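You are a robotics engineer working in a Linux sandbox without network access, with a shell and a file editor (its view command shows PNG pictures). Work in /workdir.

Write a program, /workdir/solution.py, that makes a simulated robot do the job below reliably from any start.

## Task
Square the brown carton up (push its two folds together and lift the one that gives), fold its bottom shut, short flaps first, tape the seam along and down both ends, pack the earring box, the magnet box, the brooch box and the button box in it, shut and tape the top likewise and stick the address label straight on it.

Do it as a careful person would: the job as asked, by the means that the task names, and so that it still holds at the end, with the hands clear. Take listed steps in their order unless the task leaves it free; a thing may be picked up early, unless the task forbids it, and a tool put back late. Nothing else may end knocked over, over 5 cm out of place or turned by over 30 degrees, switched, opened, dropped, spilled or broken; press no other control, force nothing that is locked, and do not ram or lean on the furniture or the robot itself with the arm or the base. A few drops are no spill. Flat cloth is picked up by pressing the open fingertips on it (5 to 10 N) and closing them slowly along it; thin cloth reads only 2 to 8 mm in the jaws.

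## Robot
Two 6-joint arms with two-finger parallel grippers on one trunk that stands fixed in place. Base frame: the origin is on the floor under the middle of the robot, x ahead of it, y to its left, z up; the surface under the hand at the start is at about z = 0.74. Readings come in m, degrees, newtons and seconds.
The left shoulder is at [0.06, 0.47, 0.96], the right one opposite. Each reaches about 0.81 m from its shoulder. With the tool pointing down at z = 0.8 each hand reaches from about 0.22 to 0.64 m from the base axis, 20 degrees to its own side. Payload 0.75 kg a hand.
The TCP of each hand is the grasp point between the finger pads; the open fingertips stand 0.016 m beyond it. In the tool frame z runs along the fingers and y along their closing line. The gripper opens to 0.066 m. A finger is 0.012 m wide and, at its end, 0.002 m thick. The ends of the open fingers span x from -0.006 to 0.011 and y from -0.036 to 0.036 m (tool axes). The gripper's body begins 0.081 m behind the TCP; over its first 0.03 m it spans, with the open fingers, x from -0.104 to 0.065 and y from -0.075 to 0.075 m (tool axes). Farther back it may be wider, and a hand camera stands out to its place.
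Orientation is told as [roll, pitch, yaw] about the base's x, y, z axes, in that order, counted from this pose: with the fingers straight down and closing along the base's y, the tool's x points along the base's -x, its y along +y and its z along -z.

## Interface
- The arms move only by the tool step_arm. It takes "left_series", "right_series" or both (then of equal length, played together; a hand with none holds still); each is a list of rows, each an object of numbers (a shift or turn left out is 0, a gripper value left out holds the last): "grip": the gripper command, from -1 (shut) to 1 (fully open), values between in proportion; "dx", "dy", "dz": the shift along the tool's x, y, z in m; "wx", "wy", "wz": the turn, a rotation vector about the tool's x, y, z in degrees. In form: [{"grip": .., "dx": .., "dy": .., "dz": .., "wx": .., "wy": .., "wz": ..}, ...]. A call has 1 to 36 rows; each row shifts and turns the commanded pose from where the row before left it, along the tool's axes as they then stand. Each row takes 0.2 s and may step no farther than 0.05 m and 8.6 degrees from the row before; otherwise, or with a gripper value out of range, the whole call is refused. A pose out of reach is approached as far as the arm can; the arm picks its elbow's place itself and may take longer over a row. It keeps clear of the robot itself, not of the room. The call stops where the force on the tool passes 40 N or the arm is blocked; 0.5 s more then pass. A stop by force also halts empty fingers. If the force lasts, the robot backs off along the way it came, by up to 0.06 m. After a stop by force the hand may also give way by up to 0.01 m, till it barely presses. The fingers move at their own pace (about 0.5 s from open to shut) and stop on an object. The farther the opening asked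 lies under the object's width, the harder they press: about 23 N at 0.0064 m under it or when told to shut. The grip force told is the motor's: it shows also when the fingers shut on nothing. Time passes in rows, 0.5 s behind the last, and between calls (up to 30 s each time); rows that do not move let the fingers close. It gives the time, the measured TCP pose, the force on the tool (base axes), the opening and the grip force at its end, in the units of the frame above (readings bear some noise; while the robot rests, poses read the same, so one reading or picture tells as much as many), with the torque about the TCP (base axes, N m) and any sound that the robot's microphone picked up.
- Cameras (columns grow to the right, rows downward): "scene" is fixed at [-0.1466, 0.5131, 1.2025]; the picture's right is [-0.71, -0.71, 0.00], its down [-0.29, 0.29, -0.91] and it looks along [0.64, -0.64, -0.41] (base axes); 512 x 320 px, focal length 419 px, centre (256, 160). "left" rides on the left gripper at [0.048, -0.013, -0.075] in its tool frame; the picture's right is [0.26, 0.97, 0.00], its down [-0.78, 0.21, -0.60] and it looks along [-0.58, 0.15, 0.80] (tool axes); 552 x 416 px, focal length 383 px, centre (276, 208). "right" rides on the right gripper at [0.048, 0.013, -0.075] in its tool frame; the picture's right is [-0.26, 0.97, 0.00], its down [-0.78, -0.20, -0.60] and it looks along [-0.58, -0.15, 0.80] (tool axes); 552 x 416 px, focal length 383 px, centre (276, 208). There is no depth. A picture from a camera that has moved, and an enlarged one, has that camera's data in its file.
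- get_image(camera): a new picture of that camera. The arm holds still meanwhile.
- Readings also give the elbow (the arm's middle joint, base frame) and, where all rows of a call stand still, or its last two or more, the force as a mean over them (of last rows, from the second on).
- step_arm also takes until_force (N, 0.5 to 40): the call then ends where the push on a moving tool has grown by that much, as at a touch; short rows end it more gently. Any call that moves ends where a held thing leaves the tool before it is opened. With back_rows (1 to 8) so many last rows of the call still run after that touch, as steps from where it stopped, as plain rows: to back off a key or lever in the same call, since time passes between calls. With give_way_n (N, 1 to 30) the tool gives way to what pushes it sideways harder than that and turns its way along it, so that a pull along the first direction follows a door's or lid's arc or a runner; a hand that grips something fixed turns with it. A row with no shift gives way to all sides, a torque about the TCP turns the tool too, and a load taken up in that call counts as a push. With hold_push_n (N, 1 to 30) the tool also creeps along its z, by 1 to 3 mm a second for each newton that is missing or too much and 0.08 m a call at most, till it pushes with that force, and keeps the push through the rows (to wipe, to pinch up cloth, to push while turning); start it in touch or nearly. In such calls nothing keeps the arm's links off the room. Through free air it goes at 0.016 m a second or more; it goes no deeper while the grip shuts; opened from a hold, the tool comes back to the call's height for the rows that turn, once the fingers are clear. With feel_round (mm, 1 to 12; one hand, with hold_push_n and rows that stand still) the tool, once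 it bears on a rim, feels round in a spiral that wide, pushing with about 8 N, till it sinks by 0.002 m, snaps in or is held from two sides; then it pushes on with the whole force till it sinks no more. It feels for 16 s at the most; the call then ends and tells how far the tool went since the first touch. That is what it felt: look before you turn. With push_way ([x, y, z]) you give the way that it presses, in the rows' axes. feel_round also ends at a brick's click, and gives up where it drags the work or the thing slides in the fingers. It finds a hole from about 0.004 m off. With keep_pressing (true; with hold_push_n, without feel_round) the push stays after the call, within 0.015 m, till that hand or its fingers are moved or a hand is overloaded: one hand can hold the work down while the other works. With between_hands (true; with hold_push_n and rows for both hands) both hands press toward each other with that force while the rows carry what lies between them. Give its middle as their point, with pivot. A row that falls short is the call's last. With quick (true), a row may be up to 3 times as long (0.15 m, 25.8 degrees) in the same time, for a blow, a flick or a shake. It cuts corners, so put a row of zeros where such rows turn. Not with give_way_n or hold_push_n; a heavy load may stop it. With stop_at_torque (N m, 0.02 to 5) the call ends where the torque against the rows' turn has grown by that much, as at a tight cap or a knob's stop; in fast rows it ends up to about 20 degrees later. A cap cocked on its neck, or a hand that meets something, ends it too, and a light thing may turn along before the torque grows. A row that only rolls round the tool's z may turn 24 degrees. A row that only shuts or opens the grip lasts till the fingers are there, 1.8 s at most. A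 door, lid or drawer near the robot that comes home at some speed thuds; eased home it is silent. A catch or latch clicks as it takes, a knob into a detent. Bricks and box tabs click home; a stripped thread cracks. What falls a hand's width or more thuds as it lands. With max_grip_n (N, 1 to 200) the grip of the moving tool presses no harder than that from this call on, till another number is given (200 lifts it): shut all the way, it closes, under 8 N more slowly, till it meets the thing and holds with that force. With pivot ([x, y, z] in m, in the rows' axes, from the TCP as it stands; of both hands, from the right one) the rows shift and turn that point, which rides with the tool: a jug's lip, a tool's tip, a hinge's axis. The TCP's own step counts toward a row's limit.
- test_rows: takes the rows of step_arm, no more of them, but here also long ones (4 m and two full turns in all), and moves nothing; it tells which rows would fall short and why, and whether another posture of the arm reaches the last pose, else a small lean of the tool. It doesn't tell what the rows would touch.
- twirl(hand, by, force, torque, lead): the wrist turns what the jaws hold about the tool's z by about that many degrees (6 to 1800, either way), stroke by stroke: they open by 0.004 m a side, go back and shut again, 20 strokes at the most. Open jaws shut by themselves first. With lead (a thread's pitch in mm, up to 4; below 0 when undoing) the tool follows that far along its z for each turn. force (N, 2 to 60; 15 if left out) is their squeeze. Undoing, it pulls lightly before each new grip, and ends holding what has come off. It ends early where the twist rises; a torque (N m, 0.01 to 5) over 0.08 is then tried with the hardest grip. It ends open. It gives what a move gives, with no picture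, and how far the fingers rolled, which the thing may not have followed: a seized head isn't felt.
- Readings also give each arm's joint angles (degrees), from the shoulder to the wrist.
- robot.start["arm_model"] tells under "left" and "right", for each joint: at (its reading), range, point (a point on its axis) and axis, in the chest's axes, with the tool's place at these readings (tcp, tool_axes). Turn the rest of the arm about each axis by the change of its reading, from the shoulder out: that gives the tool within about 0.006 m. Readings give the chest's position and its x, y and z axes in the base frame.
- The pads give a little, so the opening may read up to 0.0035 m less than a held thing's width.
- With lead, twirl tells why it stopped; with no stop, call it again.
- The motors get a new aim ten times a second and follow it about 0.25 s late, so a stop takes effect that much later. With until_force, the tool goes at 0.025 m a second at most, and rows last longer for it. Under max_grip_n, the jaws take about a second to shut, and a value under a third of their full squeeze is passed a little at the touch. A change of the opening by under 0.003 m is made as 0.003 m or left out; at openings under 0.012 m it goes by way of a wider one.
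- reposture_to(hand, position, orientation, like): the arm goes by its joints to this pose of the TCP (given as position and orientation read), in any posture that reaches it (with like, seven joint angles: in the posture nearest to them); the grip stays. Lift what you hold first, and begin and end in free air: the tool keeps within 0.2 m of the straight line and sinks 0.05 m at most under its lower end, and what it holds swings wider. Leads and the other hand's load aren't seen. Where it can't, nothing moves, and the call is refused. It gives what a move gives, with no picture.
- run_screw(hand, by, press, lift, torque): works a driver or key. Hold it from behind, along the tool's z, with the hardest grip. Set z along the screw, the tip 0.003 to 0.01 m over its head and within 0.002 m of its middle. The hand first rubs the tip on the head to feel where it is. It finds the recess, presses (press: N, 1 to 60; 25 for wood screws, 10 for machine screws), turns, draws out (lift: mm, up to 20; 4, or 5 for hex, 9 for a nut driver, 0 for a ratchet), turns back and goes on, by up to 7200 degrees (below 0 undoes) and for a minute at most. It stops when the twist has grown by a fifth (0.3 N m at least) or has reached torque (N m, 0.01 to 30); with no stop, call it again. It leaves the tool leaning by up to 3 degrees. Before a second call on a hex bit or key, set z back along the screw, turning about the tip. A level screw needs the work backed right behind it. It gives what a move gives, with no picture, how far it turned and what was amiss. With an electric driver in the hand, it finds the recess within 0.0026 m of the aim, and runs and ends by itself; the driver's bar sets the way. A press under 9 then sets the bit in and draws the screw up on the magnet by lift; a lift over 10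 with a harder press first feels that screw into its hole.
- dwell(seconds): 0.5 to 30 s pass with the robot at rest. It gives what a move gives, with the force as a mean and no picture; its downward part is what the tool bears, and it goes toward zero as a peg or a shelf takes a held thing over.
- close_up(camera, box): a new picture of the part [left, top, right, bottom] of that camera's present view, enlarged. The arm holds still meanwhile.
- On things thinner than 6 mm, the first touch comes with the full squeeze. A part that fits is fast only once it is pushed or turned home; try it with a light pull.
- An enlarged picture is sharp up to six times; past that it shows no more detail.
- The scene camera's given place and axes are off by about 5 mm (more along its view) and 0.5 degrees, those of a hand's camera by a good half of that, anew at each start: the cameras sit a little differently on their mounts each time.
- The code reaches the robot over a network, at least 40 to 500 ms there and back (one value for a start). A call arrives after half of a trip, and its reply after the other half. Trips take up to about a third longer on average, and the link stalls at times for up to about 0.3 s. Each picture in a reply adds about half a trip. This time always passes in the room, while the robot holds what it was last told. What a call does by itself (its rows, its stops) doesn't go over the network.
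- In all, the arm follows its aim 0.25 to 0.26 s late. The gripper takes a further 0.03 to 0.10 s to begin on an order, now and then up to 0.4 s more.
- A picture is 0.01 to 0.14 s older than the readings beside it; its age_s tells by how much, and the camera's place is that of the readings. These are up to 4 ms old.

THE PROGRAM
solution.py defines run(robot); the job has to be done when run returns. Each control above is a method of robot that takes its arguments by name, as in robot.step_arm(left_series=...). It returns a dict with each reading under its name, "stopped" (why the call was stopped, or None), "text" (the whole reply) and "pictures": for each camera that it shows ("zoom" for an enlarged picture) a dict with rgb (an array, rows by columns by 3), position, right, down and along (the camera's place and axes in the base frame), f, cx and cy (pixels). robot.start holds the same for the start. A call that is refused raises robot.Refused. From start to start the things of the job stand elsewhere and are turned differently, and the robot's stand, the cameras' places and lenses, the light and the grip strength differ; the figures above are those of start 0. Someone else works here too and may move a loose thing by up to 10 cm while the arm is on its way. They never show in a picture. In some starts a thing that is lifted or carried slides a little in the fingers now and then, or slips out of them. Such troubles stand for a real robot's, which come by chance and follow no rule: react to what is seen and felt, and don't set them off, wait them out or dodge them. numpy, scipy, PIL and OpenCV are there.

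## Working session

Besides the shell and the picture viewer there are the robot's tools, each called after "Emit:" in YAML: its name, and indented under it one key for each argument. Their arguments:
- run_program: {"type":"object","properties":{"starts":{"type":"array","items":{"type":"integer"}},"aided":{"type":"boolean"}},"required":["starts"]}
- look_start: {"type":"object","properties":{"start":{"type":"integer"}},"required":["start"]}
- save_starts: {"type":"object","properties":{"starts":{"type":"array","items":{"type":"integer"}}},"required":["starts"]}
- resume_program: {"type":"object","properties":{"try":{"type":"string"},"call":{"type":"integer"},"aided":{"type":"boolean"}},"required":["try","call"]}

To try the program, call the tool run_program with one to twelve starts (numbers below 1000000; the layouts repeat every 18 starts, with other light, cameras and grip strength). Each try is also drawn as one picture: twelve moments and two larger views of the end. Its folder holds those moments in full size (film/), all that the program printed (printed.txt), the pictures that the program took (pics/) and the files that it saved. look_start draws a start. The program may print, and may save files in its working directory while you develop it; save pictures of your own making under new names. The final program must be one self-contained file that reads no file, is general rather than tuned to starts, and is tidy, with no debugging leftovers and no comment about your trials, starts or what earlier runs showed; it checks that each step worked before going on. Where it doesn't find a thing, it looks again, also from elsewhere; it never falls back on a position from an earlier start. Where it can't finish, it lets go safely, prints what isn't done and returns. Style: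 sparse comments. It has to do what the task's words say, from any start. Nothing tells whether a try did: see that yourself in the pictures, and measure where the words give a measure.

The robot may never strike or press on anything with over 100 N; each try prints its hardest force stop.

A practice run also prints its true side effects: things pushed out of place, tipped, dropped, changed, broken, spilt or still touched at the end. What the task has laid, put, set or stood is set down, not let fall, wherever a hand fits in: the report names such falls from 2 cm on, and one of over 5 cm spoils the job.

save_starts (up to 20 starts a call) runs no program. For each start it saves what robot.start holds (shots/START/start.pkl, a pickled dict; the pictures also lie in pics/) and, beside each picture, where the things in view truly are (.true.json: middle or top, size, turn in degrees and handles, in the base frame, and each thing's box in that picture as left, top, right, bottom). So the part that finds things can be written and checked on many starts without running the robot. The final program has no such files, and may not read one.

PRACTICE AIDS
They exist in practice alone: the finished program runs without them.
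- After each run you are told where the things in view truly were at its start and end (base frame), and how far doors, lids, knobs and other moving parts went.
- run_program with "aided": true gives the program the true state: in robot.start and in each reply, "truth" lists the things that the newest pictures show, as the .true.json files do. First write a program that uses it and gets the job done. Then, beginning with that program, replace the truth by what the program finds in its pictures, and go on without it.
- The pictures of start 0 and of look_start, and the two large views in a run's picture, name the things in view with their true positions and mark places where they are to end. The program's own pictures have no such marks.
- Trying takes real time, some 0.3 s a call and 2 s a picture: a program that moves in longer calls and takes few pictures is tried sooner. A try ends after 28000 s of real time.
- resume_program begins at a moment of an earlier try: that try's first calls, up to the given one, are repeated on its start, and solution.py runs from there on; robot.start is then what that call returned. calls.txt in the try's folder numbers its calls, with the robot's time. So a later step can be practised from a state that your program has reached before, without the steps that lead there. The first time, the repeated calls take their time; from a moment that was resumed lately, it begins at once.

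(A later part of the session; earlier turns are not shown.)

View /workdir/tmp/m.png

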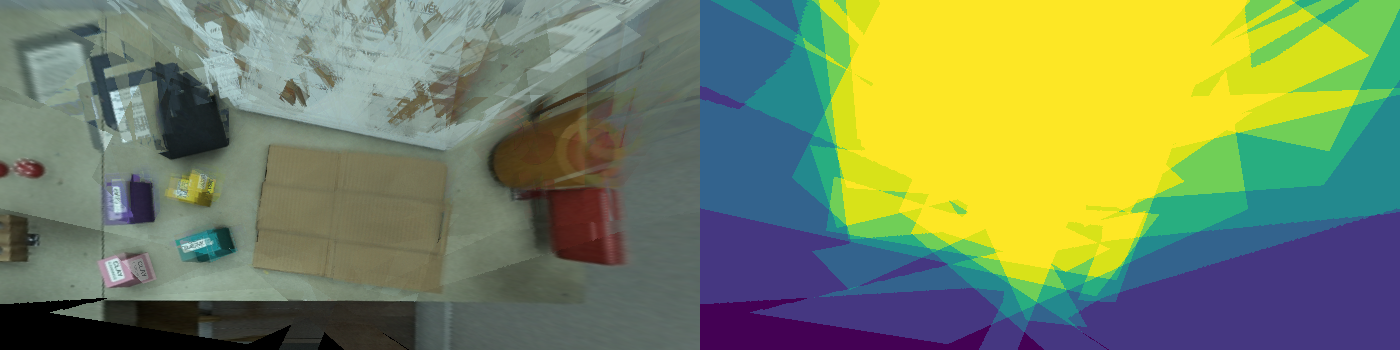

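```bash
cd /workdir; ls; ls src dev ck tmp; wc -l src/* dev/*.py
```

```text
ck
dev
pics
runs
shots
solution.py
src
start0
tmp
ck:
a.pkl
cal1.pkl
gun0.pkl
gun1.pkl
gun2.pkl
hand0_0.066.pkl
hand0_0.pkl
hand90_0.066.pkl
hold0.pkl
long0.pkl
short0.pkl
short1.pkl
sq0.pkl
sq1.pkl
sq1_019.pkl
sq2.pkl
sq2_021.pkl
sq2a.pkl
sq2a_021.pkl
sq3.pkl
sq3_022.pkl
sq4.pkl
tape0.pkl
tape1.pkl
tape2.pkl
taped.pkl
up0.pkl
up1.pkl

dev:
L
__pycache__
ba0.py
ba1.py
base0.py
build.py
design.py
dry
h.py
lib.py
mont.py
ov.py
plot.py
su
sv
tcal.py
x.py

src:
10_core.py
12_robot.py
20_calib.py

tmp:
ba_009_start12.pkl
ba_009_start7.pkl
m.png
m1.png
old_arm.py
old_rig.py
reach.py
s0.png
scenes0.png
scenes1.png
scenes2.png
  155 src/10_core.py
  270 src/12_robot.py
  155 src/20_calib.py
   71 dev/ba0.py
   45 dev/ba1.py
   25 dev/base0.py
    4 dev/build.py
   57 dev/design.py
  136 dev/h.py
  136 dev/lib.py
   17 dev/mont.py
   19 dev/ov.py
   17 dev/plot.py
   31 dev/tcal.py
   60 dev/x.py
 1198 total
```

```bash
cd /workdir; cat src/10_core.py src/12_robot.py
```

```text
"""Erects a flat carton, tapes its bottom, packs four boxes, tapes its top and labels it."""
import cv2
import numpy as np
from scipy import ndimage, sparse
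from scipy.optimize import least_squares
from scipy.sparse.linalg import spsolve
from scipy.spatial.transform import Rotation

X, Y, Z = np.eye(3)
TABLE = 0.74
HANDS = ('left', 'right')
DOWN = np.diag([-1.0, 1.0, -1.0])


class Trouble(Exception):
    pass


def vec(*v):
    return np.array(v, float)


def unit(v):
    return np.asarray(v, float) / np.linalg.norm(v)


def norm(v):
    return float(np.linalg.norm(v))


def wrap(deg, period=360.0):
    return (deg + period / 2) % period - period / 2


def turn(rv):
    """Rotation matrix of a rotation vector in degrees."""
    return cv2.Rodrigues(np.radians(np.asarray(rv, float)))[0]


def rotvec(R):
    return Rotation.from_matrix(R).as_rotvec(degrees=True)


def rpy(roll, pitch, yaw):
    return turn(Z * yaw) @ turn(Y * pitch) @ turn(X * roll) @ DOWN


def heading(v):
    return float(np.degrees(np.arctan2(v[1], v[0])))


def axes(z, y):
    """Tool axes with the fingers along z, closing along y."""
    z = unit(z)
    y = unit(np.asarray(y, float) - z * np.dot(y, z))
    return np.stack([np.cross(y, z), y, z], 1)


class Pose:
    def __init__(self, p, R=None):
        self.p = np.array(p, float)
        self.R = np.eye(3) if R is None else np.array(R, float)

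    def __matmul__(self, other):
        if isinstance(other, Pose):
            return Pose(self.p + self.R @ other.p, self.R @ other.R)
        return np.asarray(other) @ self.R.T + self.p

    def __add__(self, shift):
        return Pose(self.p + shift, self.R)

    def __sub__(self, shift):
        return Pose(self.p - shift, self.R)

    @property
    def inv(self):
        return Pose(-self.R.T @ self.p, self.R.T)

    def about(self, point, rv):
        R = turn(rv)
        return Pose(point + R @ (self.p - point), R @ self.R)

    def toward(self, other, share):
        return Pose(self.p + (other.p - self.p) * share, self.R @ turn(rotvec(self.R.T @ other.R) * share))

    def apart(self, other):
        return norm(other.p - self.p), norm(rotvec(self.R.T @ other.R))


class Block:
    """A cuboid between two corners of a frame: obstacle, occluder and part of a model."""

    def __init__(self, frame, low, high):
        low, high = np.minimum(low, high), np.maximum(low, high)
        self.pose, self.half = frame @ Pose((low + high) / 2), (high - low) / 2

    def points(self, spacing):
        ticks = [np.linspace(-h, h, int(2 * h / spacing) + 2) if 2 * h > spacing / 3 else [0.0] for h in self.half]
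        return self.pose @ np.stack(np.meshgrid(*ticks), -1).reshape(-1, 3)


class Solid:
    def __init__(self, blocks):
        self.p = np.array([b.pose.p for b in blocks]).reshape(-1, 1, 3)
        self.R = np.array([b.pose.R for b in blocks]).reshape(-1, 3, 3)
        self.half = np.array([b.half for b in blocks]).reshape(-1, 1, 3)

    def distance(self, points):
        d = np.abs((points - self.p) @ self.R) - self.half
        return (np.linalg.norm(np.maximum(d, 0), axis=2) + np.minimum(d.max(2), 0)).min(0, initial=9.0)

    def depth(self, eye, rays):
        """How many of its lengths each ray runs before it meets the solid."""
        start, step = (eye - self.p) @ self.R, rays @ self.R + 1e-12
        a, b = (-self.half - start) / step, (self.half - start) / step
        enter, leave = np.minimum(a, b).max(2), np.maximum(a, b).min(2)
        return np.where((enter <= leave) & (enter > 0), enter, np.inf).min(0, initial=np.inf)


class Camera:
    """A picture and the place it was taken from."""

    def __init__(self, picture):
        self.rgb = np.ascontiguousarray(picture['rgb'])
        R = np.stack([picture[k] for k in ('right', 'down', 'along')], 1)
        self.pose = Pose(picture['position'], Rotation.from_matrix(R).as_matrix())
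        self.f = float(picture['f'])
        self.centre = vec(picture['cx'], picture['cy']) - 0.5
        self.size = vec(self.rgb.shape[1], self.rgb.shape[0])
        self.clear = np.ones(self.rgb.shape[:2], bool)

    def project(self, points):
        d = (np.asarray(points) - self.pose.p) @ self.pose.R
        return self.centre + self.f * d[..., :2] / np.maximum(d[..., 2:], 1e-3)

    def rays(self, pixels):
        d = (np.asarray(pixels, float) - self.centre) / self.f
        return np.concatenate([d, np.ones_like(d[..., :1])], -1) @ self.pose.R.T

    def hide(self, points):
        """Masks the hull of points that belong to the robot."""
        near = points[(points - self.pose.p) @ self.pose.R[:, 2] > 0.008]
        if len(near) > 2:
            hull = cv2.convexHull(np.clip(self.project(near), -2e4, 2e4).astype(np.int32))
            self.clear &= cv2.fillConvexPoly(np.zeros(self.clear.shape, np.uint8), hull, 1) == 0

    def sample(self, image, pixels):
        flat = np.clip(pixels, -9, 9999).astype(np.float32).reshape(-1, 2)
        rows = np.resize(flat, (len(flat) // 4096 + 1, min(max(len(flat), 1), 4096), 2))
        values = cv2.remap(image, rows, None, cv2.INTER_LINEAR).reshape((-1,) + image.shape[2:])
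        return values[:len(flat)].reshape(pixels.shape[:-1] + image.shape[2:])

    def hit(self, pixels, level, normal=Z):
        r = self.rays(pixels)
        return self.pose.p + r * ((level - self.pose.p @ normal) / (r @ normal))[..., None]


# ---------------------------------------------------------------- the robot

class Arm:
    """Kinematics and shape of one arm, its calibration and the state of its command."""
    UPPER, FORE, HAND, CRANK = 0.3059, 0.3, 0.2, 11.31
    LOW = vec(-170, -100, 6, -170, -101, -171)
    HIGH = vec(170, 67, 174, 170, 122, 171)
    FRICTION = vec(0.13, 0.82, 0.36, 0.13, 0.16, 0.2)
    SAG = vec(0, 1.55, 2.0, 10.0, 4.5, 0)
    GIVE = vec(0.3, 0.23, 0.23, 0.6, 0.4, 3.0)
    SWEEP = np.radians([0.6, 0.6, 0.45, 0.25, 0.3, 0.15])
    FINGER = np.array([[0.003, 0.002, 0.010, 0.007], [0.002, 0.005, -0.005, 0.011],
                       [-0.001, 0.009, -0.025, 0.016], [-0.005, 0.013, -0.05, 0.022]])
    PALM = np.array([[x, y, -0.081, 0.014] for x in (-0.019, 0.009) for y in np.linspace(-0.064, 0.064, 6)]
                    + [[-0.082, 0, -0.115, 0.031], [-0.045, 0, -0.135, 0.022]])

    def __init__(self, name, model):
        self.name = name
        self.side = 1 if name == 'left' else -1
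        self.shoulder = vec(*model['point'][1]) + vec(0, 0, 0.96)
        self.signs = vec(-self.side, 1, 1, -self.side, 1, -self.side)
        self.offset = np.zeros(6)
        self.mount = Pose(np.zeros(3))
        self.bias = np.zeros(6)
        self.drift = np.zeros(6)
        self.command = self.goal = self.q = self.read = self.read_q = self.force = None
        self.gap = 0.066
        self.held = np.zeros((0, 4))

    def chain(self, q):
        """Tool pose, joint axes and a point on each axis."""
        R = turn(Z * q[0])
        elbow = self.shoulder + R @ turn(Y * (q[1] + self.CRANK)) @ (self.UPPER * Z)
        fore = R @ turn(Y * (q[1] + q[2] - 90))
        wrist = elbow + self.FORE * fore[:, 0]
        rolled = fore @ turn(X * q[3])
        bent = rolled @ turn(Y * q[4])
        tool = bent @ turn(X * q[5]) @ turn(Y * 90)
        directions = np.array([Z, R[:, 1], R[:, 1], fore[:, 0], rolled[:, 1], bent[:, 0]])
        points = np.array([self.shoulder, self.shoulder, elbow, wrist, wrist, wrist])
        return Pose(wrist + self.HAND * tool[:, 2], tool), directions, points

    def forward(self, q):
        return self.chain(q)[0]

    def inverse(self, pose, near):
        w = pose.p - self.HAND * pose.R[:, 2] - self.shoulder
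        a, b = self.UPPER, self.FORE
        d = np.clip(norm(w), 0.05, a + b - 1e-6)
        lift = np.degrees(np.arctan2(w[2], np.hypot(w[0], w[1])) + np.arccos((a * a + d * d - b * b) / (2 * a * d)))
        slope = lift - 180 + np.degrees(np.arccos((a * a + b * b - d * d) / (2 * a * b)))
        q = vec(heading(w), 90 - lift - self.CRANK, lift + self.CRANK - slope, 0, 0, 0)
        M = (turn(Z * q[0]) @ turn(Y * -slope)).T @ pose.R @ turn(Y * -90)
        wrist = np.degrees([np.arctan2(M[1, 0], -M[2, 0]), np.arccos(np.clip(M[0, 0], -1, 1)), np.arctan2(M[0, 1], M[0, 2])])
        options = [near[3:] + wrap(v - near[3:]) for v in (wrist, vec(wrist[0] + 180, -wrist[1], wrist[2] + 180))]
        q[3:] = min(options, key=lambda v: norm(v - near[3:]))
        return q

    def postures(self, pose):
        q = self.inverse(pose, vec(0, 0, 0, 0, 90, 0))
        return [np.r_[q[:3], wrap(w)] for w in (q[3:], vec(q[3] + 180, -q[4], q[5] + 180))]

    def track(self, poses, q, step=0.025, twist=8.0):
        """Joint angles along straight lines through the poses, beginning at q."""
        qs = [q]
        for a, b in zip(poses, poses[1:]):
            shift, angle = a.apart(b)
            n = int(max(shift / step, angle / twist)) + 1
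            for k in range(1, n + 1):
                qs.append(self.inverse(a.toward(b, k / n), qs[-1]))
        return qs

    def margin(self, q):
        """Degrees left before a joint limit or the stretched elbow."""
        r = q - self.offset
        return float(min((r - self.LOW).min(), (self.HIGH - r).min(), q[2] - self.CRANK - 12))

    def body(self, q, gap=None):
        """Spheres that cover the arm: 4 upper arm, 6 forearm, 2 wrist, then the hand and what it holds."""
        tool, _, joints = self.chain(q)
        finger = self.FINGER + [0, (self.gap if gap is None else gap) / 2, 0, 0]
        hand = np.vstack([[[0, 0, -0.16, 0.034], [0, 0, -0.122, 0.034], [0.049, -0.013 * self.side, -0.088, 0.021]],
                          self.PALM, finger, finger * [1, -1, 1, 1], self.held])
        links = np.vstack([np.linspace(joints[1], joints[2], 7)[3:], np.linspace(joints[2], joints[3], 7)[1:]])
        return np.vstack([links, tool @ hand[:, :3]]), np.r_[[0.042] * 4, [0.036] * 6, hand[:, 3]]

    def hulls(self, q):
        """Convex pieces of the arm, for masking pictures."""
        tool = self.forward(q)
        for s in (1, -1):
            yield tool @ np.array([[x, s * (self.gap / 2 + y), 0.0175 - d] for d in np.linspace(0, 0.09, 19)
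                                   for x in (-0.0045 - 0.42 * d, 0.0105 + 0.17 * d) for y in (-0.0012, 0.004 + 0.42 * d)])
        ball = Rotation.create_group('O').apply(unit([1, 2, 3])) * 1.3
        centres, radii = self.body(q)
        for group in (np.s_[:4], np.s_[3:10], np.s_[9:12], np.s_[13:25], np.s_[25:27], np.s_[11:13]):
            yield (centres[group, None] + radii[group, None, None] * ball).reshape(-1, 3)

    def bearing(self, pose, force, at=None):
        """The aim with which the soft joints, standing at pose, push with that force."""
        q = self.inverse(pose, self.q)
        tool, directions, points = self.chain(q)
        torque = (directions * np.cross((pose.p if at is None else at) - points, force)).sum(1)
        return pose @ tool.inv @ self.forward(q + self.GIVE * torque)

    def motor_aim(self, q, drift):
        """The pose to command so that the sagging, sticking joints arrive at q."""
        tool, directions, points = self.chain(q)
        lever = lambda j, p: np.cross(p - points[j], -Z) @ directions[j]
        hand = tool.p - 0.11 * tool.R[:, 2]
        load = vec(0, 0.4 * lever(1, points[2]) + 0.6 * lever(1, points[3]), 0.4 * lever(2, points[3]), 0, 0, 0)
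        load += [0.7 * lever(j, hand) for j in range(6)]
        return self.forward(q - self.offset - self.SAG * load + self.FRICTION * drift + self.bias)

    def take(self, reading):
        self.read = Pose(reading[self.name + '_position'], rpy(*reading[self.name + '_orientation']))
        near = np.delete(reading[self.name + '_joint angles'], 2) * self.signs
        self.read_q = self.inverse(self.read, near)
        self.gap = reading[self.name + '_finger_gap']
        self.force = vec(*reading[self.name + '_force'])

    @property
    def now(self):
        return self.forward(self.read_q + self.offset)

    def rebase(self):
        self.q = self.read_q + self.offset
        self.goal = self.forward(self.q)

    def true_camera(self, pose, read_q):
        return self.forward(read_q + self.offset) @ self.forward(read_q).inv @ pose @ self.mount


class Rig:
    """Both arms and the cameras, in calibrated coordinates."""

    def __init__(self, robot):
        self.robot = robot
        self.arms = {h: Arm(h, robot.start['arm_model'][h]) for h in HANDS}
        self.left, self.right = self.arms['left'], self.arms['right']
        self.scene = Camera(robot.start['pictures']['scene'])
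        self.take(robot.start)
        for arm in self.arms.values():
            arm.rebase()
            arm.command = arm.read

    def take(self, reading):
        self.reading = reading
        for arm in self.arms.values():
            arm.take(reading)

    def call(self, name, **arguments):
        reply = getattr(self.robot, name)(**arguments)
        if 'left_position' in reply:
            self.take(reply)
        return reply

    def look(self, name, box=None):
        if box is None:
            view = Camera(self.call('get_image', camera=name)['pictures'][name])
        else:
            view = Camera(self.call('close_up', camera=name, box=[int(b) for b in box])['pictures']['zoom'])
        view.name, view.told = name, view.pose
        if name == 'scene':
            view.pose = self.scene.pose
        else:
            arm = self.arms[name]
            view.read_q = arm.read_q
            view.pose = arm.true_camera(view.told, view.read_q)
        for arm in self.arms.values():
            for k, hull in enumerate(arm.hulls(arm.read_q + arm.offset)):
                if k < 2 or arm.name != name:
                    view.hide(hull)
        return view

    def reposture(self, hand, q):
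        """Goes by the joints, which also pins the commanded pose down."""
        arm = self.arms[hand]
        arm.drift = np.sign(q - arm.q)
        aim = arm.motor_aim(q, arm.drift)
        angles = Rotation.from_matrix(aim.R @ DOWN).as_euler('xyz', degrees=True)
        self.call('reposture_to', hand=hand, position=aim.p.tolist(), orientation=angles.tolist(),
                  like=np.insert((q - arm.offset) * arm.signs, 2, 0).tolist())
        arm.command, arm.q, arm.goal = aim, q.copy(), arm.forward(q)

    def move(self, left=None, right=None, step=0.03, twist=7.0, **options):
        """Straight lines through the given poses; True unless the robot stopped short."""
        ways = {h: w if isinstance(w, list) else [w] for h, w in zip(HANDS, (left, right)) if w is not None}
        tracks = {h: [] for h in ways}
        at = {h: self.arms[h].goal for h in ways}
        q = {h: self.arms[h].q for h in ways}
        for leg in zip(*ways.values()):
            spans = np.array([at[h].apart(to) for h, to in zip(ways, leg)]).max(0)
            n = max(1, int(np.ceil(max(spans[0] / step, spans[1] / twist) - 1e-6)))
            for h, to in zip(ways, leg):
                for k in range(1, n + 1):
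                    q[h] = self.arms[h].inverse(at[h].toward(to, k / n), q[h])
                    tracks[h].append(q[h])
                at[h] = to
        return self.play(tracks, **options)

    def swing(self, left=None, right=None, pace=6.5, **options):
        """Straight lines in joint space to the given joint angles."""
        ends = {h: q for h, q in zip(HANDS, (left, right)) if q is not None}
        n = max(1, int(np.ceil(max(np.abs(q - self.arms[h].q).max() for h, q in ends.items()) / pace)))
        return self.play({h: list(np.linspace(self.arms[h].q, q, n + 1)[1:]) for h, q in ends.items()}, **options)

    def play(self, tracks, grip=None, rest=0, **options):
        grips = grip if isinstance(grip, dict) else {h: grip for h in tracks}
        steps = {}
        for h, track in tracks.items():
            arm = self.arms[h]
            q, drift, steps[h] = arm.q, arm.drift, []
            for to in track + track[-1:] * rest:
                if arm.margin(to) < min(-2.0, arm.margin(q) - 0.01):
                    raise Trouble(f'a place is out of reach of the {h} arm')
                drift = np.clip(drift + (to - q) / 0.12, -1, 1)
                steps[h].append((to, drift, arm.motor_aim(to, drift)))
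                q = to
        rows = {h: [] for h in tracks}
        last = {h: self.arms[h].command for h in tracks}
        for group in zip(*steps.values()):
            spans = np.array([last[h].apart(s[2]) for h, s in zip(tracks, group)]).max(0)
            n = max(1, int(np.ceil(max(spans[0] / 0.048, spans[1] / 8.4))))
            for h, (q, drift, aim) in zip(tracks, group):
                rows[h] += [(q, drift, last[h].toward(aim, k / n)) for k in range(1, n + 1)]
                last[h] = aim
        for first in range(0, len(next(iter(rows.values()))), 36):
            series = {}
            for h in tracks:
                arm, series[h + '_series'] = self.arms[h], []
                for q, drift, aim in rows[h][first:first + 36]:
                    d = arm.command.inv @ aim
                    row = dict(zip(('dx', 'dy', 'dz', 'wx', 'wy', 'wz'), np.r_[d.p, rotvec(d.R)].tolist()))
                    if grips.get(h) is not None:
                        row['grip'] = float(grips[h])
                    series[h + '_series'].append(row)
                    arm.command, arm.q, arm.drift = aim, q, drift
                arm.goal = arm.forward(arm.q)
            reply = self.call('step_arm', **series, **options)
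            if 'out of reach' in reply['text']:
                raise Trouble('a place is out of reach')
            if reply['stopped']:
                for h in tracks:
                    arm = self.arms[h]
                    arm.command = arm.read
                    arm.rebase()
                return False
        return True

    def grip(self, hand, gap, rest=1, **options):
        value = np.clip(gap / 0.033 - 1, -1, 1)
        self.play({hand: [self.arms[hand].q]}, grip=value, rest=rest, **options)
        return self.arms[hand].gap

    def settle(self, *hands, within=0.0015, tries=3):
        """Takes up what the joints still lack of the goal; for free air."""
        for _ in range(tries):
            late = [h for h in hands if self.arms[h].now.apart(self.arms[h].goal)[0] > within
                    or self.arms[h].now.apart(self.arms[h].goal)[1] > within * 500]
            if not late:
                break
            for h in late:
                arm = self.arms[h]
                error = np.clip(arm.q - arm.read_q - arm.offset, -2, 2)
                back = (error * arm.drift < 0) & (np.abs(error) > 0.15)
                arm.bias = np.clip(arm.bias + np.where(error * arm.drift > 0, 0.9, 0.6 * back) * error, -3, 3)
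                arm.drift = np.where(back | (error * arm.drift > 0), np.sign(error), arm.drift)
            self.play({h: [self.arms[h].q] for h in late})
```

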